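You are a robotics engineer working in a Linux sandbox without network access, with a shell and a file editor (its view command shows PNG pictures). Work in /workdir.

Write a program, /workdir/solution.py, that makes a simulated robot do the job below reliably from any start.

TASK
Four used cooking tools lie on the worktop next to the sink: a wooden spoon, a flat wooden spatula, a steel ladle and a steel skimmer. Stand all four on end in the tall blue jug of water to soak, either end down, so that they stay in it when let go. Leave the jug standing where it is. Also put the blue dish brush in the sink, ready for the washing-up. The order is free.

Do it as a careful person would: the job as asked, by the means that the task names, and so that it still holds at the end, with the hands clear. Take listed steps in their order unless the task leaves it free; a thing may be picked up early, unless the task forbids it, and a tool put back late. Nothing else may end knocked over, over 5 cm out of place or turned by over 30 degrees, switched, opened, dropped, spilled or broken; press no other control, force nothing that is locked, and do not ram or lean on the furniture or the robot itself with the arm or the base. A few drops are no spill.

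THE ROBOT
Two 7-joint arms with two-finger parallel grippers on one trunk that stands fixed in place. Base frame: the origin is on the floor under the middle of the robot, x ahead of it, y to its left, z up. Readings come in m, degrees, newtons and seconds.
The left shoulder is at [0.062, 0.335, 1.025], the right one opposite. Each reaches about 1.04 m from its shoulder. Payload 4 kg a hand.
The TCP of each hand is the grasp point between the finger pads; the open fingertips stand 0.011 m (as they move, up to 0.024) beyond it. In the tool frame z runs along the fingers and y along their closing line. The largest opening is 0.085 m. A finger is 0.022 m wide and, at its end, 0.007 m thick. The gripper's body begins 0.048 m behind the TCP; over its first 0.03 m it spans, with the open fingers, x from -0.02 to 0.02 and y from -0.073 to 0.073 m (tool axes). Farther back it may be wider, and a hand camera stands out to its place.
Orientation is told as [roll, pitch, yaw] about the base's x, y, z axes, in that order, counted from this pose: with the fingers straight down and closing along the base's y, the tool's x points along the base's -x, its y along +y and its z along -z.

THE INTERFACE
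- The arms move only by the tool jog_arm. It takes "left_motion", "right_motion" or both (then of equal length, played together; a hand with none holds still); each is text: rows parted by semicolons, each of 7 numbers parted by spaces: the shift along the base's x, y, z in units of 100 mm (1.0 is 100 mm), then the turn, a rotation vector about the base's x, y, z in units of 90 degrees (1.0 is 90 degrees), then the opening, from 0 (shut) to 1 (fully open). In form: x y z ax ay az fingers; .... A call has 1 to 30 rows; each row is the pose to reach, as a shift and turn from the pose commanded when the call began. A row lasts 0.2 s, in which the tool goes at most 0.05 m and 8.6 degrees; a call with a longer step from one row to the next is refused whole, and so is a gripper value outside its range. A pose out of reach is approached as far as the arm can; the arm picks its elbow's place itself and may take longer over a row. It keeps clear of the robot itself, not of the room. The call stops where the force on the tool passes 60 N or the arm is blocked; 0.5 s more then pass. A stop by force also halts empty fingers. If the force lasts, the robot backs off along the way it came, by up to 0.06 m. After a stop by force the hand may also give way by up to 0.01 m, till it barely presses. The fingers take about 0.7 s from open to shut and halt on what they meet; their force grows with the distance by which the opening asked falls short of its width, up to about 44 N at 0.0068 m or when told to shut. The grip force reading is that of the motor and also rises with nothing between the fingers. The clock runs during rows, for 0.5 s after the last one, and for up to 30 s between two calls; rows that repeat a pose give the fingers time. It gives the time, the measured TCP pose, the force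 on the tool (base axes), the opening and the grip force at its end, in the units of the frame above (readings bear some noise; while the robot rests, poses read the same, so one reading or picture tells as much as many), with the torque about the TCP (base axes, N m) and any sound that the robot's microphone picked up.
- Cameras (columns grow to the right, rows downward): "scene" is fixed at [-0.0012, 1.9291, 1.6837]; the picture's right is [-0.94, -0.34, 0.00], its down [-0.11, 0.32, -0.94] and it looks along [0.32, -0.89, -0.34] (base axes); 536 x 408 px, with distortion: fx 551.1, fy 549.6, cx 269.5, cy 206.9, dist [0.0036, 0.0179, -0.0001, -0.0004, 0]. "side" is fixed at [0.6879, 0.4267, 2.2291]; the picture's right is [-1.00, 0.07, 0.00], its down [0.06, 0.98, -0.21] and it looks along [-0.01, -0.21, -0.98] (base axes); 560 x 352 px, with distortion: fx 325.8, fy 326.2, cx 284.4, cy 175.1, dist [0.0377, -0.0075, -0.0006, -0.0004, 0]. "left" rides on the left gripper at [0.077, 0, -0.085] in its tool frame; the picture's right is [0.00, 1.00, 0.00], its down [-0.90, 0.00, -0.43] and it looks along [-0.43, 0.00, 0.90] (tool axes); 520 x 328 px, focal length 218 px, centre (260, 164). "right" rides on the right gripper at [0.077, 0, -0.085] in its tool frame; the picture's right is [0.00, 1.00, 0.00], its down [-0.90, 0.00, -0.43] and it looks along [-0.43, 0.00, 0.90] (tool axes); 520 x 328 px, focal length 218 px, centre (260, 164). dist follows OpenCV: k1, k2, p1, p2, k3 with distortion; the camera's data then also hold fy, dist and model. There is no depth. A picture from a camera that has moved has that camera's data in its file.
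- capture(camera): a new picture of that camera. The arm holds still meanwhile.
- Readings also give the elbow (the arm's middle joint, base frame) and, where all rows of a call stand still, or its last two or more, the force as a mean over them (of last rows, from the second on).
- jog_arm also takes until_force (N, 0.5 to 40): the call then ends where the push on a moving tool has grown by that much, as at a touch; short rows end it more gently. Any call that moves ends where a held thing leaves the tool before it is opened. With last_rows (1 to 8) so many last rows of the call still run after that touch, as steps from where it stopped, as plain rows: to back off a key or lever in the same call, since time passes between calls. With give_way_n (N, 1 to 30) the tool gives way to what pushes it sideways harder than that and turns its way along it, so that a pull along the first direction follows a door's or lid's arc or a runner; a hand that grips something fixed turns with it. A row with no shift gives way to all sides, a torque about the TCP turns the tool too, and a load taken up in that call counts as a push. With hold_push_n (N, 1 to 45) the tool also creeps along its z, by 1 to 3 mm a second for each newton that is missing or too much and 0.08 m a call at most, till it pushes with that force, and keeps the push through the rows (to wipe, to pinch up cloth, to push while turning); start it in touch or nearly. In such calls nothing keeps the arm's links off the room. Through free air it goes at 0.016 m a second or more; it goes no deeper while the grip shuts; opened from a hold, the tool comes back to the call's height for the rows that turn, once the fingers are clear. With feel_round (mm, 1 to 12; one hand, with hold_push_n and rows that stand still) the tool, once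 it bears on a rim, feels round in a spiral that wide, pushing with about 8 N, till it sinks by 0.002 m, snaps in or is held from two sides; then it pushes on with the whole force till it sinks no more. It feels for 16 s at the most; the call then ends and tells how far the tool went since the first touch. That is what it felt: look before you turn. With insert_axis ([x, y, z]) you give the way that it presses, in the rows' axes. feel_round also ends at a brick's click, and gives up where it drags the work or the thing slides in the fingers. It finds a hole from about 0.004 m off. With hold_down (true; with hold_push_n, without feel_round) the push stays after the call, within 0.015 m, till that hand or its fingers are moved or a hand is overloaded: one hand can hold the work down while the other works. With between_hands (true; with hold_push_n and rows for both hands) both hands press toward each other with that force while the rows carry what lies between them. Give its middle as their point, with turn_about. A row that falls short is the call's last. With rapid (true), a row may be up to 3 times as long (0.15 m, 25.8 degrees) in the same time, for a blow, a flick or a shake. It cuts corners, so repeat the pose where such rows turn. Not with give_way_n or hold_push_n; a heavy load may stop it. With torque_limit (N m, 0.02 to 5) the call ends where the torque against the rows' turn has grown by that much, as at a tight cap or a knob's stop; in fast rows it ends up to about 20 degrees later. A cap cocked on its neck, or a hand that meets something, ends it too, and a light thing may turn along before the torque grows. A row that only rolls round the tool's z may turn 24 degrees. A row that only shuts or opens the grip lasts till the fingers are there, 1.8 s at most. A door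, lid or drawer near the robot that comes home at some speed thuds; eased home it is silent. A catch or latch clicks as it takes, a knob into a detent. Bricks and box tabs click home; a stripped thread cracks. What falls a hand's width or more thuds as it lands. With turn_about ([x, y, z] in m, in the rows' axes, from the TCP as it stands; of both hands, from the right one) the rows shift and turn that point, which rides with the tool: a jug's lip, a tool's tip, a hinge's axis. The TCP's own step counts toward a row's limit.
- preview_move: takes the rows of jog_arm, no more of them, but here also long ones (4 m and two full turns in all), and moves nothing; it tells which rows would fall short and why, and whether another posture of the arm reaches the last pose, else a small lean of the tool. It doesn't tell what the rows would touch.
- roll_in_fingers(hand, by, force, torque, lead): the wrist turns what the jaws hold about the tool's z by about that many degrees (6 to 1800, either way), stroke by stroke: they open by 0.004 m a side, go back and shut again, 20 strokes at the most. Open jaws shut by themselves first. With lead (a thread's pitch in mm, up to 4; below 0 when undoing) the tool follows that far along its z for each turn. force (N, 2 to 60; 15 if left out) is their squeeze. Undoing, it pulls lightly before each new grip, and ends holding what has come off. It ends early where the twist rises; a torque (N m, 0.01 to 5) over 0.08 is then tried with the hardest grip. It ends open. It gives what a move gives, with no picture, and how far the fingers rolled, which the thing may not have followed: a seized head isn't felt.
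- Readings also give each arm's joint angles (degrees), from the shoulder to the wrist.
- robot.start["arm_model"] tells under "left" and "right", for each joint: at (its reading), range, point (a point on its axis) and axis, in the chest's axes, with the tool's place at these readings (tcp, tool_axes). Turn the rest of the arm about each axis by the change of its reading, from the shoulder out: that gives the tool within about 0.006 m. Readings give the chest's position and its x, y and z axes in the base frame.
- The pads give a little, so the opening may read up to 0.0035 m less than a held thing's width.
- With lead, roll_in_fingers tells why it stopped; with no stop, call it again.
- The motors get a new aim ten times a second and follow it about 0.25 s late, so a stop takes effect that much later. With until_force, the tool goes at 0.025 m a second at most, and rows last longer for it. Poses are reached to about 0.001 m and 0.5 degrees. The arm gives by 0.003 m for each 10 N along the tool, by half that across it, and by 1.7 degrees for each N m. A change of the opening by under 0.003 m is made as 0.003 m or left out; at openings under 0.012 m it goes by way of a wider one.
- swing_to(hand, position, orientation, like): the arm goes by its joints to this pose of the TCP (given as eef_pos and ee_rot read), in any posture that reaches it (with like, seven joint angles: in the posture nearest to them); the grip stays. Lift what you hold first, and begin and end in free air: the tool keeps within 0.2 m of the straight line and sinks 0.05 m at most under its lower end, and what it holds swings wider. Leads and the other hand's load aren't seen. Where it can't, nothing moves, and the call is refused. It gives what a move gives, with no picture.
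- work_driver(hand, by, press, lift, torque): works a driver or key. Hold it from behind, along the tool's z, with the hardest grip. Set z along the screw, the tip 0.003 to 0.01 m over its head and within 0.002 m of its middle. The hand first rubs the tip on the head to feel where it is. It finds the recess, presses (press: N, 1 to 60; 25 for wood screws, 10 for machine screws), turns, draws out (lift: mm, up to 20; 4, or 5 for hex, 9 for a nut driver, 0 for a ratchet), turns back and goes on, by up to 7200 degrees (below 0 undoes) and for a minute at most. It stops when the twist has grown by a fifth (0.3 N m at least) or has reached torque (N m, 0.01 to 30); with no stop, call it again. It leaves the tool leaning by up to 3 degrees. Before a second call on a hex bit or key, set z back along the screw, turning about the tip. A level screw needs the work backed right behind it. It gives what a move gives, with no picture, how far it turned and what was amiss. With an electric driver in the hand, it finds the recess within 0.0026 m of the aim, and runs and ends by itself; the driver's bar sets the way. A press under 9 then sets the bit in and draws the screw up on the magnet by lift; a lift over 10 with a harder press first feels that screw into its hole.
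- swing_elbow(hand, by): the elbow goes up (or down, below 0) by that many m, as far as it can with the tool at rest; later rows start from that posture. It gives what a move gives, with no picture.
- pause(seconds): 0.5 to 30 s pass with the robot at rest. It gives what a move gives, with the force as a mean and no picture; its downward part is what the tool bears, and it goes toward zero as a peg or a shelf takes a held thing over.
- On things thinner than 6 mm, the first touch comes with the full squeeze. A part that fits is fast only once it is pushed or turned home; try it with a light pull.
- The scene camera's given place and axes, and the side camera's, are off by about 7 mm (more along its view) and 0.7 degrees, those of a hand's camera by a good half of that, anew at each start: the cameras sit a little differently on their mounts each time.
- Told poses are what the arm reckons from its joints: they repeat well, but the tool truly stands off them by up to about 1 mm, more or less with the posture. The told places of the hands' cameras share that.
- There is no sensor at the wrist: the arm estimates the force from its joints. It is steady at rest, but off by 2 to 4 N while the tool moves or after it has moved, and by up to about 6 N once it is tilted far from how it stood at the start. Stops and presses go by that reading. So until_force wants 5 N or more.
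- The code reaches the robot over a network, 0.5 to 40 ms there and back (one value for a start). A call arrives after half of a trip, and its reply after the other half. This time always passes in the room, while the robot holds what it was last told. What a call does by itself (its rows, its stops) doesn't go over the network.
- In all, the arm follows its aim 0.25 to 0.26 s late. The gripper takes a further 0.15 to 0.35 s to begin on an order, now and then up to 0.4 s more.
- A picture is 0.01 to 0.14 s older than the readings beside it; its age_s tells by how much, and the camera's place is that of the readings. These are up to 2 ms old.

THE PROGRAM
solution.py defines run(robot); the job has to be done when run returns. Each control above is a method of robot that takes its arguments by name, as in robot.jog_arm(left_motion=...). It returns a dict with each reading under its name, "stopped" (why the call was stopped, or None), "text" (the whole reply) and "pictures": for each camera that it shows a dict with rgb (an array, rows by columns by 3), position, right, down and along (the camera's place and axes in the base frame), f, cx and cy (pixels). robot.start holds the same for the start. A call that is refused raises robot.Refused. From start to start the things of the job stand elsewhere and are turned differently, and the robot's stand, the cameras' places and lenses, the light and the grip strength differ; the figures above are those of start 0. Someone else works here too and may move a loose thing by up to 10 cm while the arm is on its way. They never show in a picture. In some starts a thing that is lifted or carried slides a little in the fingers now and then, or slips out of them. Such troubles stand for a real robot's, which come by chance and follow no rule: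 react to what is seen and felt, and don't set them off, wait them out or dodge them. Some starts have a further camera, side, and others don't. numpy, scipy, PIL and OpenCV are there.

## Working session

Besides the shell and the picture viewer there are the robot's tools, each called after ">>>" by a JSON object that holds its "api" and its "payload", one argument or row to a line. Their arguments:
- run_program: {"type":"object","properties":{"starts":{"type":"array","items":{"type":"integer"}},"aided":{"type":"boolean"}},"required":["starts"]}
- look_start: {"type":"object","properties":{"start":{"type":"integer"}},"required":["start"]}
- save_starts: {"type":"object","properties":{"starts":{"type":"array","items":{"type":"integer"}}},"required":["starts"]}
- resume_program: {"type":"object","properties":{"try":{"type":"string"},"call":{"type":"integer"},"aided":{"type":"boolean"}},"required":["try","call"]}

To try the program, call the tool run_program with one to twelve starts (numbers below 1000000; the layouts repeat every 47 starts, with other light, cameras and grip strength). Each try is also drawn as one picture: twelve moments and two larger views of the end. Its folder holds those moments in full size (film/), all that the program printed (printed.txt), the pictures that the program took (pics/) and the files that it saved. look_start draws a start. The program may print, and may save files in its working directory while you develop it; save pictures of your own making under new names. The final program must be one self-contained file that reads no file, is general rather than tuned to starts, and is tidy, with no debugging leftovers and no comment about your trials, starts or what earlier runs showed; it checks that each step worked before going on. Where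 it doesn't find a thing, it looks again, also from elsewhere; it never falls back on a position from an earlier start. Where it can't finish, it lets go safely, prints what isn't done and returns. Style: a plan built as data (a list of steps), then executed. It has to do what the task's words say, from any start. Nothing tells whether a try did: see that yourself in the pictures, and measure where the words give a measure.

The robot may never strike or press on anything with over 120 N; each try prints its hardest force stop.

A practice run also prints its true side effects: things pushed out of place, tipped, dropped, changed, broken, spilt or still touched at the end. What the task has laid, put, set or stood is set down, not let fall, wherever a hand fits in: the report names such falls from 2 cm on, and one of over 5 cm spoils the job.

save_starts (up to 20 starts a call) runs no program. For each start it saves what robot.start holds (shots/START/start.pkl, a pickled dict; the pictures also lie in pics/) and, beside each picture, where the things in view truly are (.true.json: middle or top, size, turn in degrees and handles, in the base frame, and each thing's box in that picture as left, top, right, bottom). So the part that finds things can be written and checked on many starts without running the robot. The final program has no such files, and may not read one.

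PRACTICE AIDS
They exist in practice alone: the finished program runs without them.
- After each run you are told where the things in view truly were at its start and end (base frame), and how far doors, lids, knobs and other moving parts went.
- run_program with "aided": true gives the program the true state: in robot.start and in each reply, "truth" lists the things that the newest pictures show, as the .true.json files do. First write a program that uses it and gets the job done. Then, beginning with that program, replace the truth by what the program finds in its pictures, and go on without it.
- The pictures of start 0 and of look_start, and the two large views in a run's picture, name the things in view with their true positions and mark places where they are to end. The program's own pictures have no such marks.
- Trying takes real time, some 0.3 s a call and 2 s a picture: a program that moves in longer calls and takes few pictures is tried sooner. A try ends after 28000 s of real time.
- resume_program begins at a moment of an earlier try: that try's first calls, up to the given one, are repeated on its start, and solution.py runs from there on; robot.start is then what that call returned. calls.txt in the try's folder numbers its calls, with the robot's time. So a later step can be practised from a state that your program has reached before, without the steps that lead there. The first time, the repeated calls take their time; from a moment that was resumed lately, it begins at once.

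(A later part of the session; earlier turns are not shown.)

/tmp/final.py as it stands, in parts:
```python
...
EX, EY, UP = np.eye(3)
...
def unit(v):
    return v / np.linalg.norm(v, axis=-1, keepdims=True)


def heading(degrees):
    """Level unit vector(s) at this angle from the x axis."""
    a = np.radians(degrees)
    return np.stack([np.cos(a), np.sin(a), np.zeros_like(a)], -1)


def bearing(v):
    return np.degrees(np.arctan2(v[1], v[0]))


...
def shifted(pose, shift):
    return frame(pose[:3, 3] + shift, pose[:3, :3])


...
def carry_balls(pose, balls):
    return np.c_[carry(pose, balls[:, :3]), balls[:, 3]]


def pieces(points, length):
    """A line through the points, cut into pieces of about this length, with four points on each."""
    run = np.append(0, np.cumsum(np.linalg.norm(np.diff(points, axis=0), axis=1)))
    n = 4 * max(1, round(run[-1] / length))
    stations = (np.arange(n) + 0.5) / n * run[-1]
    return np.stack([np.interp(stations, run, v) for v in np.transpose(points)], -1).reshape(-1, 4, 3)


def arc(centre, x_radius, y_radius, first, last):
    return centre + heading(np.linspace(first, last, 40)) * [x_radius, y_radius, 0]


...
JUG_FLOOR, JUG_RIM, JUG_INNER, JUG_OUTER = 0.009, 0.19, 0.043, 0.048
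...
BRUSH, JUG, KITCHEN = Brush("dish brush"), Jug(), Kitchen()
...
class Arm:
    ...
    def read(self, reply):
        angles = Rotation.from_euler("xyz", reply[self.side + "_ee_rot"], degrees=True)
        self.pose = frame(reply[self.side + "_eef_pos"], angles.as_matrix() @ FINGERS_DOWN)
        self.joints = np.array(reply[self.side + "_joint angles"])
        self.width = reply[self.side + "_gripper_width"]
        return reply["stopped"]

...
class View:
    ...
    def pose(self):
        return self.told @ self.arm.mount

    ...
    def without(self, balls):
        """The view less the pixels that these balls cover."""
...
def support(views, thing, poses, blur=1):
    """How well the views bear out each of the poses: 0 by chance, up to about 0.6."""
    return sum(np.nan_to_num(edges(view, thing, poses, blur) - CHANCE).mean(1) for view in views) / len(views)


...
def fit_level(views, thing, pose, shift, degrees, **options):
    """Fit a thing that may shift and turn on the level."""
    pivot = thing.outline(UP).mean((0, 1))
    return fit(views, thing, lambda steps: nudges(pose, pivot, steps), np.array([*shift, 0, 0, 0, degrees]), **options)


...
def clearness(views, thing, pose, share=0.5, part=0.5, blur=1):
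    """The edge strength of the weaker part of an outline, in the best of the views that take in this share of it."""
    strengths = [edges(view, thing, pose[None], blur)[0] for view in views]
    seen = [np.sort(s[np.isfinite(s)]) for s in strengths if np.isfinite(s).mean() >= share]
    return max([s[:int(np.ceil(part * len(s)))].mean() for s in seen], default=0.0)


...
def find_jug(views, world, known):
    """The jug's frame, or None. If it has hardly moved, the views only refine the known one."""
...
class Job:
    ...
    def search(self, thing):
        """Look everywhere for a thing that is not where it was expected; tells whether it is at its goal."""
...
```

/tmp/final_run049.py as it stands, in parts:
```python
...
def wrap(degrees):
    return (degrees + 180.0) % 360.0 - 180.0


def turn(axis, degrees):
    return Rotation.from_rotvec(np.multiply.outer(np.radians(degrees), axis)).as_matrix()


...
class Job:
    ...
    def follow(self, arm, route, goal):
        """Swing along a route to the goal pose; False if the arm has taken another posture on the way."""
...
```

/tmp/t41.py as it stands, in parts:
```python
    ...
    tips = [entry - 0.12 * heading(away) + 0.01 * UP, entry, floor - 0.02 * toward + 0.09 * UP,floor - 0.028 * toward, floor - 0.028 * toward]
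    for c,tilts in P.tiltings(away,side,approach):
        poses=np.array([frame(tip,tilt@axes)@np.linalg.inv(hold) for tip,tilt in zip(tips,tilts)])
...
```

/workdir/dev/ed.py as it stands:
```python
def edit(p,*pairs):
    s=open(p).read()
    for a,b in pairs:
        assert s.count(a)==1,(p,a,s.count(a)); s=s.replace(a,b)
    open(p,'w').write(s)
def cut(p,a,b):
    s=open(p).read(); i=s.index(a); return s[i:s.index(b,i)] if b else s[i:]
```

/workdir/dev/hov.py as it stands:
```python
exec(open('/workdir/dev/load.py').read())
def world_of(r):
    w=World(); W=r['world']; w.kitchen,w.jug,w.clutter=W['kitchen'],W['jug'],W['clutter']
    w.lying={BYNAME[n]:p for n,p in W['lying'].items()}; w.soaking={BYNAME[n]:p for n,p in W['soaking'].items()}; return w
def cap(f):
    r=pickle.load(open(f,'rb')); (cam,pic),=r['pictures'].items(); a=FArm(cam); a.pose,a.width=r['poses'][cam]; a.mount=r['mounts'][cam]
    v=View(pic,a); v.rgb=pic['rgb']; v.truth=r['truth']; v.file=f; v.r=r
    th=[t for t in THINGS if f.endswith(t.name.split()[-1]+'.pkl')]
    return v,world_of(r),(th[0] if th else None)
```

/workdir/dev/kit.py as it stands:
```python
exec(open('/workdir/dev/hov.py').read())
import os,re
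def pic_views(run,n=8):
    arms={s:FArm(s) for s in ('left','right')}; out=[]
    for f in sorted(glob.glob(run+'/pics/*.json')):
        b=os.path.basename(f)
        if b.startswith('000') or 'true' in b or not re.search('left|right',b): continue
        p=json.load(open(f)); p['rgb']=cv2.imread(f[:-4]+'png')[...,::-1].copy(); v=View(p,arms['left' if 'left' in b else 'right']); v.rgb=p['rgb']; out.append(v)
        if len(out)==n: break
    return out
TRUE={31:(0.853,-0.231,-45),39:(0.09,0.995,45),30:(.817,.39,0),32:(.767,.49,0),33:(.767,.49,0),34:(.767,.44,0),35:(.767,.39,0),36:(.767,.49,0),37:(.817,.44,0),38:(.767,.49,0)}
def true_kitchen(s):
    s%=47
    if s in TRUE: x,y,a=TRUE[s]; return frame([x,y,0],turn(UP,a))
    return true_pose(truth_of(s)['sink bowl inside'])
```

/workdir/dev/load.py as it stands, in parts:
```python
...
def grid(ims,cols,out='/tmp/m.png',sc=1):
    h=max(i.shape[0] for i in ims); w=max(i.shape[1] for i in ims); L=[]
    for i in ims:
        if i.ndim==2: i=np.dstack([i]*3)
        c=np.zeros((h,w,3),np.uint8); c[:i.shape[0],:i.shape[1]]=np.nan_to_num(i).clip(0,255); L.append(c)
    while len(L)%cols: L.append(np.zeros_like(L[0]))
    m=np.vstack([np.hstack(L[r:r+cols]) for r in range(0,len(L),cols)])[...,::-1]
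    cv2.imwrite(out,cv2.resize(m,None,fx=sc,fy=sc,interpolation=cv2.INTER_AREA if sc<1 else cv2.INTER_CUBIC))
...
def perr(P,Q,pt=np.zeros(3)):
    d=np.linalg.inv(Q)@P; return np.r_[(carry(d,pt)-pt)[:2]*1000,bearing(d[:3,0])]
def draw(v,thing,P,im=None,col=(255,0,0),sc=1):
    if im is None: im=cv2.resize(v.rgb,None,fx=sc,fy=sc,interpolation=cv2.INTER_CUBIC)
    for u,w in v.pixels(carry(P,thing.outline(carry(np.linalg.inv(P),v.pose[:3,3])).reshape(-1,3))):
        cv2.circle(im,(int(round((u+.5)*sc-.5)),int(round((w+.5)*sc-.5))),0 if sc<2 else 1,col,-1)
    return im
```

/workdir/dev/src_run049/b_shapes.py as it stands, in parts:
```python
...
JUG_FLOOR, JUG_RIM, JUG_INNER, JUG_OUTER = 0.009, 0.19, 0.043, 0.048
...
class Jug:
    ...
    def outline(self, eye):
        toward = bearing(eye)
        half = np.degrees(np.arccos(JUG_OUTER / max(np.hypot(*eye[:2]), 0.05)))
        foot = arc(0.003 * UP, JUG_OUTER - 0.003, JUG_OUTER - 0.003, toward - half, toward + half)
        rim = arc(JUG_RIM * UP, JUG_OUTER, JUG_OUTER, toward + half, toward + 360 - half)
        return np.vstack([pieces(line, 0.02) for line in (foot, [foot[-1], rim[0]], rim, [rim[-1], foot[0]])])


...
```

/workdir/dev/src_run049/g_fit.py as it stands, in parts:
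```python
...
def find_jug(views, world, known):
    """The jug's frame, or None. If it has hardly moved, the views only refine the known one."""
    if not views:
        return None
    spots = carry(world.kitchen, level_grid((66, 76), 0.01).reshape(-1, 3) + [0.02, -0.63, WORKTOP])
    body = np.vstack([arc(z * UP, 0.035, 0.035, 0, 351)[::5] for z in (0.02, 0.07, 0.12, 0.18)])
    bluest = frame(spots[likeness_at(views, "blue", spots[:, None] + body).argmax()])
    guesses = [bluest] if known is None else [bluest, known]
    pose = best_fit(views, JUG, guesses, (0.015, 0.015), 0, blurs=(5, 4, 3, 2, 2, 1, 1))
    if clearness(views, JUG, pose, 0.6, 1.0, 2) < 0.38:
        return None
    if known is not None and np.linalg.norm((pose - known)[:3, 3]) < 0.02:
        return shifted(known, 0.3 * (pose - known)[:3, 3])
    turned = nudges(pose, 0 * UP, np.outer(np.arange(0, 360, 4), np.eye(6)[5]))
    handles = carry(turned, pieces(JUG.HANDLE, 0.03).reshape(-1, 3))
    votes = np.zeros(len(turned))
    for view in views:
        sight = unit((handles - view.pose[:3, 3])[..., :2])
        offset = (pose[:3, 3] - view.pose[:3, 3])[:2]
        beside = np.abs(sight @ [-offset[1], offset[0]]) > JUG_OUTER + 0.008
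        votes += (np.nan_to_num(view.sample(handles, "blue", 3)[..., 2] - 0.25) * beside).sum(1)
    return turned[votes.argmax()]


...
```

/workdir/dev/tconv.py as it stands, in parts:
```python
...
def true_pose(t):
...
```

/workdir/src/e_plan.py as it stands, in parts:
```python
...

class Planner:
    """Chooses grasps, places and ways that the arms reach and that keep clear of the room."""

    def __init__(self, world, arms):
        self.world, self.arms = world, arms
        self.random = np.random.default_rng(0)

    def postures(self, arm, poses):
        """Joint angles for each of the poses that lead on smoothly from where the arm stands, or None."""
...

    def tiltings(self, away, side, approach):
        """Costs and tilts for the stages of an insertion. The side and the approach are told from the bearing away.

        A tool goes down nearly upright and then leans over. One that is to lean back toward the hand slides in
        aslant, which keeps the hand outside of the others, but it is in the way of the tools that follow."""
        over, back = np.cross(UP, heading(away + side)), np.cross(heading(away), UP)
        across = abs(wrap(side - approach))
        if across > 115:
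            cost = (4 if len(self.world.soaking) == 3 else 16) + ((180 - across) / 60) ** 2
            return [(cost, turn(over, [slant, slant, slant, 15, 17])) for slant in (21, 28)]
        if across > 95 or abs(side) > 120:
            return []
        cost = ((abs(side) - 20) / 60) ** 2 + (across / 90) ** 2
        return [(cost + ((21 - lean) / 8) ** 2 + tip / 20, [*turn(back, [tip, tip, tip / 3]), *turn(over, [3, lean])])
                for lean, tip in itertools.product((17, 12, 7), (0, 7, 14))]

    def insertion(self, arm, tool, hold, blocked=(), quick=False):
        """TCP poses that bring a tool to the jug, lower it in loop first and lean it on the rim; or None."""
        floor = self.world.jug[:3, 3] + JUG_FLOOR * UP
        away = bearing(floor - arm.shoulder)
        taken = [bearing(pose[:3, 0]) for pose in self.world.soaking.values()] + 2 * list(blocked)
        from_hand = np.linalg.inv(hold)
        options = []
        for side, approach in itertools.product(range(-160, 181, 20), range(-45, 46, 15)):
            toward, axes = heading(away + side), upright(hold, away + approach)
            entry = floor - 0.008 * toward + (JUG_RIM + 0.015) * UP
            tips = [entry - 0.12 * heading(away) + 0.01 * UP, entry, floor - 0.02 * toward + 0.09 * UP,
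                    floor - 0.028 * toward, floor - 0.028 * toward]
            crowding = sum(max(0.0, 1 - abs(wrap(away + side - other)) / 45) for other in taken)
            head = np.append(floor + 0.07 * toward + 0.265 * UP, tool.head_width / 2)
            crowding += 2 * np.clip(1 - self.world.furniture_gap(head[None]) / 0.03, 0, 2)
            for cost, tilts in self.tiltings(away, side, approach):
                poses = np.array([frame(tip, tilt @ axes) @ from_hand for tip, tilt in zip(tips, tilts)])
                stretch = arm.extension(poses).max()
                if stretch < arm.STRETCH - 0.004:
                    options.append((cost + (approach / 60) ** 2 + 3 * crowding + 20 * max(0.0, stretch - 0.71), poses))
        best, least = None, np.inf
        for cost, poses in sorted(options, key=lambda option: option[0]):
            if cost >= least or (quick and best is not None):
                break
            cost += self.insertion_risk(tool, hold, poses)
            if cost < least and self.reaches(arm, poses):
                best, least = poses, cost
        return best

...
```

```bash
cd /workdir; for s in 1073 1058; do echo == $s; n=$(grep -n "advance skimmer True" runs/053_start$s/log.txt | cut -d: -f1); tail -n +$n runs/053_start$s/log.txt | grep -v "lying\|soaking\|still" | cut -c1-170; done
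```

```text
== 1073
 133   329 p32  advance skimmer True
 135   331 p33    jug [-1.4 -2.4  3. ] c0.56
 135   331 p33    move spoon left [0.21 1.   0.   0.   0.  ]  0.3s
 138   340 p34    move spoon left [0.21 1.   0.   0.   0.  ]  0.2s
 143   351 p35    felt [0. 1. 6.] [-0.3, 0.6, 1.2]
 145   354 p35    taken w 0.012 47.0
 148   360 p36    hold [ 1. -1. -1.] yaw68 tilt179 -> [-0. -1. -1.] yaw68 tilt179
 148   360 p36    jug [-2.3 -3.4  3. ] c0.65
 148   360 p36    insertion az-109 lean17 risk4.8 0.9s
 152   364 p37    hold [ 0.  1. -1.] yaw-9 tilt151 -> [-1.  1. -1.] yaw-9 tilt151
 154   371 p37    felt [-19. -53.  96.] [-0.8, -3.6, -0.4]
 155   373 p37    felt [-18. -52.  87.] [-0.3, -1.5, -0.1]
 156   374 p37    felt [-18. -52.  86.] [0.7, -0.6, 0.0]
 157   380 p37    inserted False [  -2.   26.   -2.  114.  130.   95. -140.]
 157   380 p37    insertion az-69 lean17 risk4.0 1.0s
 161   383 p38    hold [-1.  1.  1.] yaw-34 tilt153 -> [0. 1. 1.] yaw-34 tilt153
 163   390 p38    felt [ 21. -53.  88.] [1.9, -0.8, -3.0]
 164   392 p38    felt [ 20. -51.  84.] [1.9, -1.6, -0.5]
 165   393 p38    felt [ 19. -49.  72.] [0.1, -0.7, -3.1]
 166   399 p38    inserted False [   4.   36.   -0.   89.  116.   92. -109.]
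 166   399 p38    insertion az151 lean17 risk8.9 0.7s
 170   407 p39    hold [ 0.  1. -1.] yaw11 tilt152 -> [-0.  1. -1.] yaw11 tilt152
 172   415 p39    felt [-46.  26.  81.] [-0.6, -1.3, 0.8]
 173   416 p39    felt [-46.  28.  80.] [1.1, -1.2, -0.8]
 174   417 p39    felt [-47.  26.  78.] [0.3, -0.9, -0.6]
 175   424 p39    inserted False [-102.   85. -106.   93.  141.  -22.  -72.]
 175   424 p39    insertion az-129 lean17 risk7.0 0.7s
 179   432 p40    hold [ 0. -0. -1.] yaw-6 tilt152 -> [ 0. -0. -1.] yaw-6 tilt152
 181   440 p40    felt [-33. -41.  70.] [-0.3, -2.2, -0.1]
 182   441 p40    felt [-33. -41.  69.] [-0.4, -3.0, -0.9]
 183   442 p40    felt [-33. -41.  67.] [0.2, -1.3, -0.3]
 184   449 p40    inserted False [-35.  22. -30. 128. -27. -96.  30.]
 184   449 p40  TROUBLE in advance the wooden spoon does not go into the jug
 187   457 p40    route None [ -71.   18.  -16.  100. -175.  -62.   98.] [-38.  19.  27. 101. -10.  63. -66.] True 0.8s
 187   457 p40  TROUBLE in lay the left arm finds no clear way
 189   462 p40  SEARCH spoon
 199   478 p44    jug [-0.3 -3.2 -1. ] c0.61
 202   490 p45    jug [-0.5 -2.2 -1. ] c0.54
 202   490 p45    move spoon left [0.21 1.   0.   0.   0.  ]  0.3s
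 205   497 p46    move spoon left [0.21 1.   0.   0.   0.  ]  0.3s
 210   508 p47    felt [1. 0. 6.] [-0.5, 0.9, 0.8]
 212   512 p47    taken w 0.012 47.5
 215   517 p48    hold [ 1. -0. -2.] yaw56 tilt180 -> [ 1. -0. -2.] yaw56 tilt180
 215   517 p48    jug [-1.8 -3.  -1. ] c0.63
 215   517 p48    insertion az-89 lean17 risk4.7 0.6s
 219   521 p49    hold [ 1. -0. -1.] yaw-28 tilt152 -> [ 1. -0. -1.] yaw-28 tilt152
 221   529 p49    felt [  1. -55.  82.] [0.5, -1.1, -1.2]
 222   532 p49    felt [  1. -46.  54.] [0.2, -0.6, -3.1]
 224   535 p50    below True
 226   541 p50    felt [-0.  1. -1.] [2.7, -2.1, 0.2]
 228   545 p50    inserted True [  -4.   48.   -6.  106.  126.   93. -148.]
 229   547 p50    route 3 [  -4.   48.   -6.  106.  126.   93. -148.] [ 15.  10.  52. 127.  14. -33. -19.] False 0.0s
 233   556 p51  advance spoon True
 234   562 p51  END cpu 74s
== 1058
 158   384 p38  advance skimmer True
 160   385 p39    jug [2.5 0.9 3. ] c0.59
 160   385 p39    move spoon right [ 0.21  1.    5.   -4.    0.  ]  0.3s
 163   394 p40    move spoon right [ 0.21  1.    5.   -4.    0.  ]  0.2s
 168   405 p41    felt [-0. -0.  7.] [0.8, 0.9, 0.0]
 170   408 p41    taken w 0.0121 47.0
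 173   414 p42    hold [ 0.  0. -1.] yaw-22 tilt179 -> [-1.  0. -1.] yaw-22 tilt179
 173   414 p42    jug [25.9  8.2  3. ] c0.45
 173   414 p42    insertion az135 lean17 risk2.3 1.0s
 177   419 p43    hold [-1. -0. -1.] yaw23 tilt158 -> [-1. -0. -1.] yaw23 tilt158
 181   431 p44    below False
 183   441 p44  TROUBLE in advance the jug is not where it was
 189   456 p44  TROUBLE in lay the wooden spoon slipped out of the fingers
 190   458 p44  SEARCH spoon
 199   471 p48    jug [4.4 2.4 3. ] c0.43
 201   478 p49    jug [3.6 1.8 3. ] c0.56
 201   478 p49    move spoon right [ 0.21  1.    5.   -4.    0.  ]  0.2s
 204   485 p50    move spoon right [ 0.21  1.    5.   -4.    0.  ]  0.3s
 209   496 p51    felt [-0.  0.  7.] [-0.6, 0.2, 0.4]
 211   499 p51    taken w 0.0121 46.7
 214   506 p52    hold [ 1. -0. -1.] yaw-19 tilt179 -> [-1. -0. -1.] yaw-19 tilt179
 214   506 p52    jug [29.3  9.7  3. ] c0.45
 214   506 p52    insertion az135 lean17 risk2.0 0.6s
 218   510 p53    hold [-2. -0. -1.] yaw39 tilt158 -> [-1. -0. -1.] yaw39 tilt158
 221   521 p53    felt [-7.  5. 26.] [4.5, 2.4, 2.8]
 223   525 p53    felt [-0.  1. 21.] [5.7, 4.8, 3.5]
 226   531 p53    inserted True [ -1.  45.  -1. 121.  -6. -95.  14.]
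 229   537 p54  advance spoon True
 230   542 p54  END cpu 79s
```

```bash
cd /workdir; cat > /tmp/s.py <<'EOF'
exec(open('/workdir/dev/kit.py').read())
ims=[]
for n in (41,42):
    f,=glob.glob('/workdir/runs/053_start1058/cap_%03d*.pkl'%n); v,w,th=cap(f); T=true_pose(v.truth['enamel jug'])
    u=v if v.r['hold'] is None else v.without(carry_balls(v.arm.pose@v.r['hold'],th.balls))
    p=find_jug([u],w,w.jug); print(perr(w.jug,T),perr(p,T),[(round(float(clearness([u],JUG,q,0.6,1.0,2)),2),support([u],JUG,q[None]).round(2),support([u],JUG,q[None],2).round(2)) for q in (T,w.jug,p)])
    im=draw(v,JUG,T,col=(0,255,0),sc=2); ims.append(draw(v,JUG,p,im,sc=2))
grid(ims,1,sc=0.8)
EOF
python3 /tmp/s.py; grep -h "  jug \[" runs/04[3-8]_*/log.txt runs/053*/log.txt | python3 -c "
import sys,re,numpy as np
L=[[float(x) for x in re.search(r'\[(.*)\]',l).group(1).split()][:2]+[float(l.split(' c')[-1])] for l in sys.stdin]
L=np.array(L); e=np.hypot(L[:,0],L[:,1]); print(len(L),np.percentile(e,[50,90,99]),L[e>9])"
```

```text
453 [ 2.10950231  4.91365159 11.65128567] [[-10.6   -7.5    0.76]
 [ 12.8    4.7    0.65]
 [  4.7    9.3    0.73]
 [  1.7   -9.5    0.64]
 [ -9.7   -9.     0.78]
 [ -8.4    4.3    0.74]
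 [ 25.9    8.2    0.45]
 [ 29.3    9.7    0.45]]Traceback (most recent call last):
  File "/tmp/s.py", line 6, in <module>
    p=find_jug([u],w,w.jug); print(perr(w.jug,T),perr(p,T),[(round(float(clearness([u],JUG,q,0.6,1.0,2)),2),support([u],JUG,q[None]).round(2),support([u],JUG,q[None],2).round(2)) for q in (T,w.jug,p)])
                                                 ~~~~^^^^^
  File "<string>", line 36, in perr
ValueError: matmul: Input operand 1 does not have enough dimensions (has 0, gufunc core with signature (n?,k),(k,m?)->(n?,m?) requires 1)
```

View /tmp/m.png

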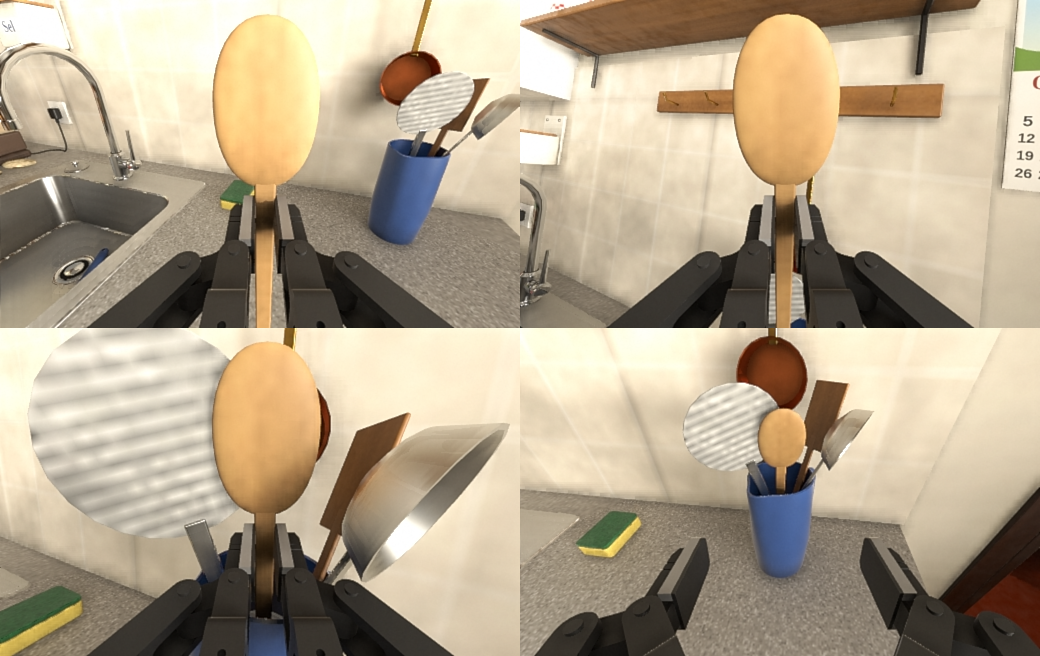

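```bash
cd /workdir; cat > /tmp/s.py <<'EOF'
exec(open('/workdir/dev/kit.py').read())
ims=[]
for n in (39,42):
    f,=glob.glob('/workdir/runs/053_start1058/cap_%03d*.pkl'%n); v,w,th=cap(f); T=true_pose(v.truth['enamel jug'])
    u=v if v.r['hold'] is None else v.without(carry_balls(v.arm.pose@v.r['hold'],th.balls))
    p=find_jug([u],w,w.jug); print(perr(w.jug,T),perr(p,T),[(round(float(clearness([u],JUG,q,0.6,1.0,2)),2),support([u],JUG,q[None]).round(2),support([u],JUG,q[None],2).round(2)) for q in (T,w.jug,p)])
    im=draw(v,JUG,T,col=(0,255,0),sc=2); ims.append(draw(v,JUG,p,im,sc=2))
grid(ims,1,sc=0.8)
EOF
python3 /tmp/s.py
```

```text
[2.995 1.011 3.   ] [2.456 0.91  3.   ] [(0.59, array([0.24], dtype=float32), array([0.39], dtype=float32)), (0.58, array([0.23], dtype=float32), array([0.38], dtype=float32)), (0.59, array([0.24], dtype=float32), array([0.39], dtype=float32))]
[2.456 0.91  3.   ] [25.887  8.183  3.   ] [(0.37, array([0.06], dtype=float32), array([0.11], dtype=float32)), (0.36, array([0.05], dtype=float32), array([0.1], dtype=float32)), (0.45, array([0.1], dtype=float32), array([0.17], dtype=float32))]
```

View /tmp/m.png

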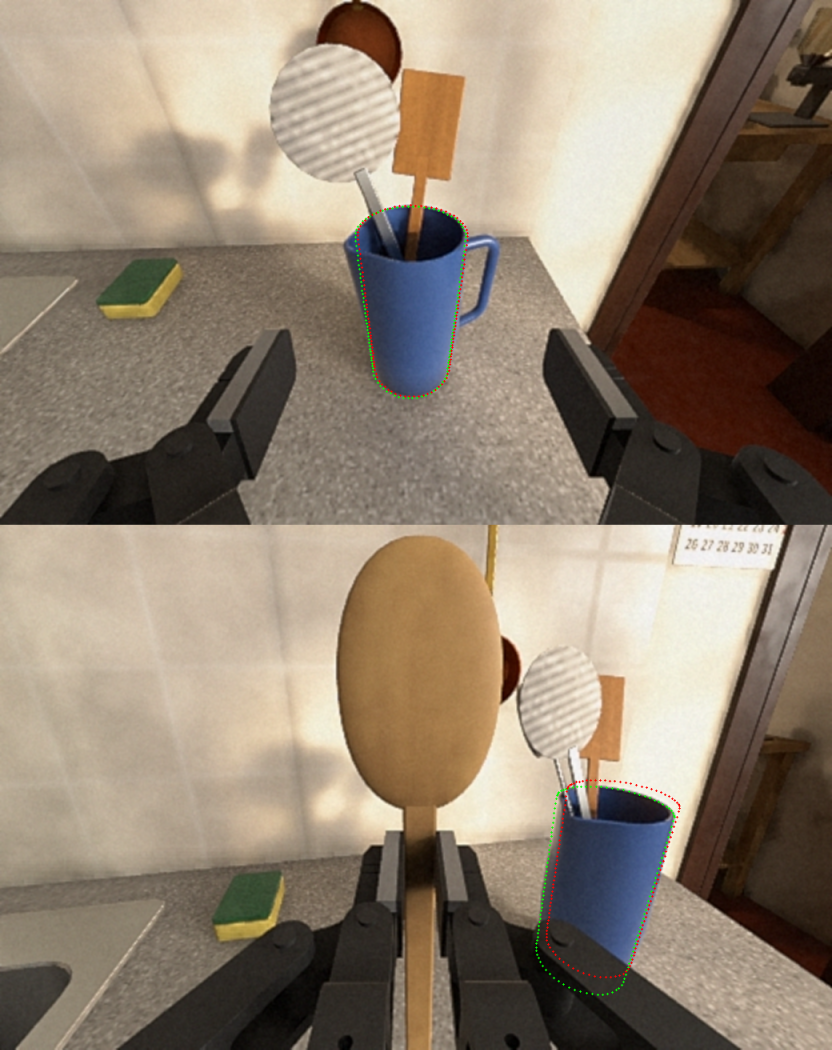

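```bash
cd /workdir; cat > /tmp/jr.py <<'EOF'
exec(open('/workdir/dev/kit.py').read())
part=int(sys.argv[1])
fs=sorted(glob.glob('/workdir/runs/04[58]_*/cap_*_stand_*.pkl'))[::2]+sorted(glob.glob('/workdir/runs/053_*/cap_*_stand_*.pkl'))+sorted(glob.glob('/workdir/runs/0[45][358]_*/cap_*_check_*.pkl'))[::8]
D=[]
for f in fs:
    v,w,th=cap(f); T=true_pose(v.truth['enamel jug'])
    D.append((v if v.r['hold'] is None else v.without(carry_balls(v.arm.pose@v.r['hold'],th.balls)),T))
class J:
    material='blue'
    def __init__(s,*p): s.p=p
    def outline(s,eye):
        rf,zf,rr,zr=s.p; toward=bearing(eye); half=np.degrees(np.arccos(JUG_OUTER/max(np.hypot(*eye[:2]),0.05)))
        foot=arc(zf*UP,rf,rf,toward-half,toward+half); rim=arc(zr*UP,rr,rr,toward+half,toward+360-half)
        return np.vstack([pieces(line,0.02) for line in (foot,[foot[-1],rim[0]],rim,[rim[-1],foot[0]])])
for p in [(0.045,0.003,0.048,0.19),(0.045,0.003,0.046,0.19),(0.044,0.003,0.046,0.19),(0.043,0.003,0.046,0.19),(0.044,0.003,0.047,0.19),(0.043,0.003,0.047,0.19),(0.045,0.003,0.045,0.19),(0.044,0.003,0.045,0.19),(0.042,0.002,0.047,0.19),(0.046,0.004,0.046,0.19)][part::2]:
    j=J(*p); E=[];S=[]
    for u,T in D:
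        q,s=fit_level([u],j,T,(0.015,0.015),0,blurs=(5,4,3,2,2,1,1),count=200); d=(q-T)[:2,3]; a=unit((T-u.pose)[:2,3]); E.append((d@a,np.linalg.norm(d))); S.append(s)
    E=np.array(E); print(p,len(D),'support %.3f'%np.mean(S),'along mean %.1f'%(1000*E[:,0].mean()),'err',np.percentile(1000*E[:,1],[50,90,97,100]).round(1),flush=True)
EOF
export OMP_NUM_THREADS=1; (python3 /tmp/jr.py 0 > /tmp/a0.txt 2>&1 & python3 /tmp/jr.py 1 > /tmp/a1.txt 2>&1; wait); cat /tmp/a0.txt /tmp/a1.txt
```

```text
(0.045, 0.003, 0.048, 0.19) 128 support 0.222 along mean 0.3 err [ 2.9  7.5 12.3 30.8]
(0.044, 0.003, 0.046, 0.19) 128 support 0.288 along mean -1.0 err [ 2.3  7.3 11.6 19.7]
(0.044, 0.003, 0.047, 0.19) 128 support 0.267 along mean -0.9 err [ 2.5  7.7 12.1 24.9]
(0.045, 0.003, 0.045, 0.19) 128 support 0.291 along mean 0.2 err [ 3.   7.3 10.8 19.6]
(0.042, 0.002, 0.047, 0.19) 128 support 0.273 along mean -2.3 err [ 2.9  8.6 12.5 20.5]
(0.045, 0.003, 0.046, 0.19) 128 support 0.280 along mean -0.0 err [ 2.7  7.1 11.3 21.2]
(0.043, 0.003, 0.046, 0.19) 128 support 0.291 along mean -1.8 err [ 2.5  7.7 12.  20.3]
(0.043, 0.003, 0.047, 0.19) 128 support 0.273 along mean -1.8 err [ 2.8  8.2 12.5 23.8]
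(0.044, 0.003, 0.045, 0.19) 128 support 0.297 along mean -0.8 err [ 2.6  7.6 10.4 20.2]
(0.046, 0.004, 0.046, 0.19) 128 support 0.268 along mean 0.5 err [ 2.9  7.  10.9 22.8]
```

```bash
cd /workdir; grep -h "truth: enamel jug" runs/*/log.txt | cut -c1-120 | head; ls runs/*/log.txt | wc -l; python3 - <<'EOF'
exec(open('dev/ed.py').read())
edit('src/b_shapes.py',("""        toward = bearing(eye)
        half = np.degrees(np.arccos(JUG_OUTER / max(np.hypot(*eye[:2]), 0.05)))
        foot = arc(0.003 * UP, JUG_OUTER - 0.003, JUG_OUTER - 0.003, toward - half, toward + half)
        rim = arc(JUG_RIM * UP, JUG_OUTER, JUG_OUTER, toward + half, toward + 360 - half)
""","""        toward, radius = bearing(eye), 0.045
        half = np.degrees(np.arccos(radius / max(np.hypot(*eye[:2]), 0.05)))
        foot = arc(0.003 * UP, radius, radius, toward - half, toward + half)
        rim = arc(JUG_RIM * UP, radius, radius, toward + half, toward + 360 - half)
"""))
edit('src/g_fit.py',("""    if clearness(views, JUG, pose, 0.6, 1.0, 2) < 0.38:
        return None
    if known is not None and np.linalg.norm((pose - known)[:3, 3]) < 0.02:
        return shifted(known, 0.3 * (pose - known)[:3, 3])
""","""    plainness = clearness(views, JUG, pose, 0.6, 1.0, 2)
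    if plainness < 0.38:
        return None
    if known is not None and np.linalg.norm((pose - known)[:3, 3]) < 0.02:
        return shifted(known, 0.3 * (pose - known)[:3, 3])
    if known is not None and clearness(views, JUG, known, 0.6, 1.0, 2) > 0.8 * plainness:
        return known
"""))
EOF
cat > /tmp/jr2.py <<'EOF'
exec(open('/workdir/dev/kit.py').read())
part=int(sys.argv[1]); rng=np.random.default_rng(part)
fs=sorted(glob.glob('/workdir/runs/0[45][358]_*/cap_*_stand_*.pkl'))+sorted(glob.glob('/workdir/runs/0[45][358]_*/cap_*_check_*.pkl'))[::4]
E=[];M=[];C=[]
for f in fs[part::2]:
    v,w,th=cap(f); T=true_pose(v.truth['enamel jug']); u=v if v.r['hold'] is None else v.without(carry_balls(v.arm.pose@v.r['hold'],th.balls))
    p=find_jug([u],w,w.jug)
    if p is None: print('None',f[14:]); continue
    E.append(np.linalg.norm((p-T)[:2,3])); q=find_jug([u],w,shifted(T,rng.uniform(0.03,0.1)*heading(rng.uniform(0,360)))); M.append(1 if q is None else np.linalg.norm((q-T)[:2,3]))
print(len(E),np.percentile(1000*np.array(E),[50,90,100]).round(1),'moved',np.sort(1000*np.array(M))[-6:].round())
EOF
export OMP_NUM_THREADS=1; (python3 /tmp/jr2.py 0 > /tmp/a0.txt 2>&1 & python3 /tmp/jr2.py 1 > /tmp/a1.txt 2>&1; wait); cat /tmp/a0.txt /tmp/a1.txt
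```

```text
 159   350 p39     (truth: enamel jug [0.912, -0.378, 0.995] -> [0.913, -0.373, 0.995] 160.0 0 )
 138   319 p32     (truth: enamel jug [0.988, -0.096, 0.995] -> [0.985, -0.091, 0.995] -82.0 0 )
 125   315 p30     (truth: enamel jug [1.03, -0.081, 0.995] -> [1.032, -0.088, 0.995] 41.0 0 )
 164   375 p39     (truth: enamel jug [0.945, -0.245, 0.995] -> [0.945, -0.249, 0.995] 156.0 0 )
 145   363 p33     (truth: enamel jug [0.977, -0.334, 0.995] -> [0.975, -0.322, 0.995] -42.0 0 )
 128   285 p31     (truth: enamel jug [0.945, -0.245, 0.995] -> [0.944, -0.253, 0.995] 158.0 0 )
  82   259 p15     (truth: enamel jug [0.657, -0.777, 0.995] -> [0.654, -0.783, 0.995] 128.0 0 )
 208   507 p48     (truth: enamel jug [1.03, -0.081, 0.995] -> [1.027, -0.084, 0.995] 36.0 0 )
151
None 043_start78/cap_080_stand_skimmer.pkl
None 045_start101/cap_022_stand_ladle.pkl
None 045_start197/cap_024_stand_ladle.pkl
None 045_start199/cap_022_stand_ladle.pkl
None 045_start77/cap_048_stand_spatula.pkl
None 045_start84/cap_024_stand_ladle.pkl
None 048_start147/cap_024_stand_ladle.pkl
None 048_start60/cap_022_stand_ladle.pkl
None 048_start60/cap_036_stand_spoon.pkl
None 053_start1045/cap_022_stand_ladle.pkl
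None 053_start1058/cap_028_stand_ladle.pkl
None 053_start1074/cap_022_stand_ladle.pkl
None 053_start1080/cap_022_stand_ladle.pkl
105 [2.  4.2 6.9] moved [ 9.  9.  9. 10. 15. 17.]
None 043_start31/cap_022_stand_ladle.pkl
None 043_start78/cap_043_stand_ladle.pkl
None 045_start77/cap_031_stand_ladle.pkl
None 048_start147/cap_031_stand_skimmer.pkl
None 048_start157/cap_029_stand_skimmer.pkl
None 048_start168/cap_037_stand_skimmer.pkl
None 048_start60/cap_029_stand_skimmer.pkl
None 048_start66/cap_029_stand_skimmer.pkl
None 053_start1058/cap_035_stand_skimmer.pkl
None 053_start1074/cap_029_stand_skimmer.pkl
108 [2.1 4.2 7.8] moved [ 8.  9.  9. 14. 17. 17.]
```

```bash
cd /workdir; ls -l --time-style=full-iso runs/050_start41/{solution.py,printed.txt} runs/052_start41/{solution.py,printed.txt} runs/053_*/printed.txt runs/053_start1074/solution.py runs/049_*/printed.txt | awk '{print $6,substr($7,1,5),$9}'
```

```text
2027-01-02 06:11 runs/049_start40/printed.txt
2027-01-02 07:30 runs/049_start41/printed.txt
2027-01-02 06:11 runs/049_start42/printed.txt
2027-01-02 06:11 runs/049_start43/printed.txt
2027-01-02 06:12 runs/049_start44/printed.txt
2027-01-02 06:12 runs/049_start45/printed.txt
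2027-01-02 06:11 runs/049_start46/printed.txt
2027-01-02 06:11 runs/049_start501/printed.txt
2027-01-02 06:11 runs/049_start502/printed.txt
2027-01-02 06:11 runs/049_start503/printed.txt
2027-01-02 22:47 runs/050_start41/printed.txt
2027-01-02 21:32 runs/050_start41/solution.py
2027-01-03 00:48 runs/052_start41/printed.txt
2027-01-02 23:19 runs/052_start41/solution.py
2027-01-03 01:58 runs/053_start1034/printed.txt
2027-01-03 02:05 runs/053_start1045/printed.txt
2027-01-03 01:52 runs/053_start1051/printed.txt
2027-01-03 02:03 runs/053_start1058/printed.txt
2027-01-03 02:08 runs/053_start1073/printed.txt
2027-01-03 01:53 runs/053_start1074/printed.txt
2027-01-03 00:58 runs/053_start1074/solution.py
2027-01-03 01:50 runs/053_start1075/printed.txt
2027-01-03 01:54 runs/053_start1080/printed.txt
```

```bash
cd /workdir; python3 - <<'EOF'
exec(open('dev/ed.py').read())
old=cut('src/e_plan.py',"    def tiltings(self","    def insertion(self")
edit('src/e_plan.py',(old,''),
("class Planner:",'''def tiltings(away, side, approach, backward):
    """Costs and tilts for the stages of an insertion. Its side and approach are told from the bearing away.

    A tool goes down nearly upright and then leans over. Where it may lean backward, toward the hand, it slides in
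    aslant: that keeps the hand outside of the other tools, but leaves it in the way of any that follow."""
    over, back = np.cross(UP, heading(away + side)), np.cross(heading(away), UP)
    across = abs(wrap(side - approach))
    if backward and across > 115:
        return [(4 + ((180 - across) / 60) ** 2, turn(over, [slant, slant, slant, 15, 17])) for slant in (21, 28)]
    if across > 95 or abs(side) > 120:
        return []
    cost = ((abs(side) - 20) / 60) ** 2 + (across / 90) ** 2
    return [(cost + ((21 - lean) / 8) ** 2 + tip / 20, [*turn(back, [tip, tip, tip / 3]), *turn(over, [3, lean])])
            for lean, tip in itertools.product((17, 12, 7), (0, 7, 14))]


class Planner:'''),
("self.tiltings(away, side, approach):","tiltings(away, side, approach, backward=is_last or bool(blocked)):"),
("        from_hand = np.linalg.inv(hold)\n","        from_hand, is_last = np.linalg.inv(hold), len(self.world.soaking) == 3\n"))
EOF
sed -i 's/P.tiltings(away,side,approach)/tiltings(away,side,approach,True)/' /tmp/t41.py; export OMP_NUM_THREADS=1; python3 /tmp/t41.py | sed -n 5,7p; (timeout 560 python3 dev/mc_insert.py 0 3 > /tmp/a0.txt 2>&1 &  timeout 560 python3 dev/mc_insert.py 1 3 > /tmp/a1.txt 2>&1; wait); cat /tmp/a0.txt /tmp/a1.txt; dev/build.sh final; awk 'length>120' solution.py | wc -l; python3 -m pyflakes solution.py 2>&1 | head -5; diff dev/final_run049.py solution.py
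```

```text
side -180 approach 0 [ 0.01  -0.008] risk 4.6 [  8.  61.  -0.  72.   0. -60.   0.] 2.5s
side -80 approach 0 [-0.01  -0.008] risk 7.5 [ -1.  55. -12.  62.   4. -23. -10.] 2.9s
side -160 approach -16 [ 0.003 -0.008] risk 5.7 [ 15.  61.  -0.  68. -27. -57.  12.] 3.3s
0 d0.98 [ 0.24 -0.74] 8s 100 -100(-4/-6) -100(-8/-8) 160(13/-7) | 100 -100(-3/-6) -20 -160(21/-8) | 100 100 20 180(24/-9)
n 72 <0 2 <-5mm 1 <-10mm 0
1 d0.91 [ 0.2  -0.76] 14s -60 80 -60(2/-6) 60 | -60 -80 -80 60(7/-7) | -60 -119(13/-6) -60 180(19/-7)
11 d0.77 [ 0.27 -0.63] 9s 60 80(1/-5) 80(6/-15) -160(46/-9) | 60 80(7/-7) 80(8/-15) 120(19/-8) | 60 60 80(14/-8) -180(33/-8)
39 d0.78 [ 0.26 -0.64] 13s 80 80 -120(-1/-7) 159(15/-8) | 80 80 100(1/-9) 159(23/-8) | 80 100(13/-8) 100(2/-7) -160(23/-9)
n 69 <0 1 <-5mm 0 <-10mm 0
1878 solution.py
0
python3.13: No module named pyflakes
245,248c245,248
<         toward = bearing(eye)
<         half = np.degrees(np.arccos(JUG_OUTER / max(np.hypot(*eye[:2]), 0.05)))
<         foot = arc(0.003 * UP, JUG_OUTER - 0.003, JUG_OUTER - 0.003, toward - half, toward + half)
<         rim = arc(JUG_RIM * UP, JUG_OUTER, JUG_OUTER, toward + half, toward + 360 - half)
---
>         toward, radius = bearing(eye), 0.045
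>         half = np.degrees(np.arccos(radius / max(np.hypot(*eye[:2]), 0.05)))
>         foot = arc(0.003 * UP, radius, radius, toward - half, toward + half)
>         rim = arc(JUG_RIM * UP, radius, radius, toward + half, toward + 360 - half)
608c608,609
<     return shifted(pose, -distance * pose[:3, 2])
---
>     """The pose drawn back along the fingers, but never downward."""
>     return shifted(pose, -distance * np.minimum(pose[:3, 2], [1, 1, 0]))
629a631,646
> def tiltings(away, side, approach, backward):
>     """Costs and tilts for the stages of an insertion. Its side and approach are told from the bearing away.
> 
>     A tool goes down nearly upright and then leans over. Where it may lean backward, toward the hand, it slides in
>     aslant: that keeps the hand outside of the other tools, but leaves it in the way of any that follow."""
>     over, back = np.cross(UP, heading(away + side)), np.cross(heading(away), UP)
>     across = abs(wrap(side - approach))
>     if backward and across > 115:
>         return [(4 + ((180 - across) / 60) ** 2, turn(over, [slant, slant, slant, 15, 17])) for slant in (21, 28)]
>     if across > 95 or abs(side) > 120:
>         return []
>     cost = ((abs(side) - 20) / 60) ** 2 + (across / 90) ** 2
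>     return [(cost + ((21 - lean) / 8) ** 2 + tip / 20, [*turn(back, [tip, tip, tip / 3]), *turn(over, [3, lean])])
>             for lean, tip in itertools.product((17, 12, 7), (0, 7, 14))]
> 
> 
827c844
<         from_hand = np.linalg.inv(hold)
---
>         from_hand, is_last = np.linalg.inv(hold), len(self.world.soaking) == 3
829,835c846,847
<         sides, approaches = range(-120, 121, 20), range(-45, 46, 15)
<         for side, approach, lean, tip_in in itertools.product(sides, approaches, (21, 17, 12, 7), (0, 7, 14)):
<             if abs(side - approach) > 95:
<                 continue
<             toward, forward = heading(away + side), np.cross(heading(away), UP)
<             tilts = [turn(forward, tip_in), turn(forward, tip_in), turn(forward, tip_in / 3),
<                      turn(np.cross(UP, toward), 3), turn(np.cross(UP, toward), lean)]
---
>         for side, approach in itertools.product(range(-160, 181, 20), range(-45, 46, 15)):
>             toward, axes = heading(away + side), upright(hold, away + approach)
839,848c851,858
<             axes = upright(hold, away + approach)
<             poses = np.array([frame(tip, tilt @ axes) @ from_hand for tip, tilt in zip(tips, tilts)])
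<             stretch = arm.extension(poses).max()
<             if stretch < arm.STRETCH - 0.004:
<                 crowding = sum(max(0.0, 1 - abs(wrap(away + side - other)) / 45) for other in taken)
<                 head = np.append(floor + 0.07 * toward + 0.265 * UP, tool.head_width / 2)
<                 crowding += 2 * np.clip(1 - self.world.furniture_gap(head[None]) / 0.03, 0, 2)
<                 cost = ((abs(side) - 20) / 60) ** 2 + (approach / 60) ** 2 + ((side - approach) / 90) ** 2
<                 cost += 3 * crowding + ((21 - lean) / 8) ** 2 + tip_in / 20 + 20 * max(0.0, stretch - 0.71)
<                 options.append((cost, poses))
---
>             crowding = sum(max(0.0, 1 - abs(wrap(away + side - other)) / 45) for other in taken)
>             head = np.append(floor + 0.07 * toward + 0.265 * UP, tool.head_width / 2)
>             crowding += 2 * np.clip(1 - self.world.furniture_gap(head[None]) / 0.03, 0, 2)
>             for cost, tilts in tiltings(away, side, approach, backward=is_last or bool(blocked)):
>                 poses = np.array([frame(tip, tilt @ axes) @ from_hand for tip, tilt in zip(tips, tilts)])
>                 stretch = arm.extension(poses).max()
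>                 if stretch < arm.STRETCH - 0.004:
>                     options.append((cost + (approach / 60) ** 2 + 3 * crowding + 20 * max(0.0, stretch - 0.71), poses))
1307c1317,1318
<     if clearness(views, JUG, pose, 0.6, 1.0, 2) < 0.38:
---
>     plainness = clearness(views, JUG, pose, 0.6, 1.0, 2)
>     if plainness < 0.38:
1310a1322,1323
>     if known is not None and clearness(views, JUG, known, 0.6, 1.0, 2) > 0.8 * plainness:
>         return known
1473a1487
>         self.blocked = {}     # for each tool, the sides of the jug at which it has not gone in
1733c1747
<         blocked = []
---
>         blocked = self.blocked.setdefault(tool, [])
```

```bash
cd /workdir; cp solution.py dev/final_run054.py; ls runs | grep -c "start47[0-9][0-9]"
```

```text
0
```

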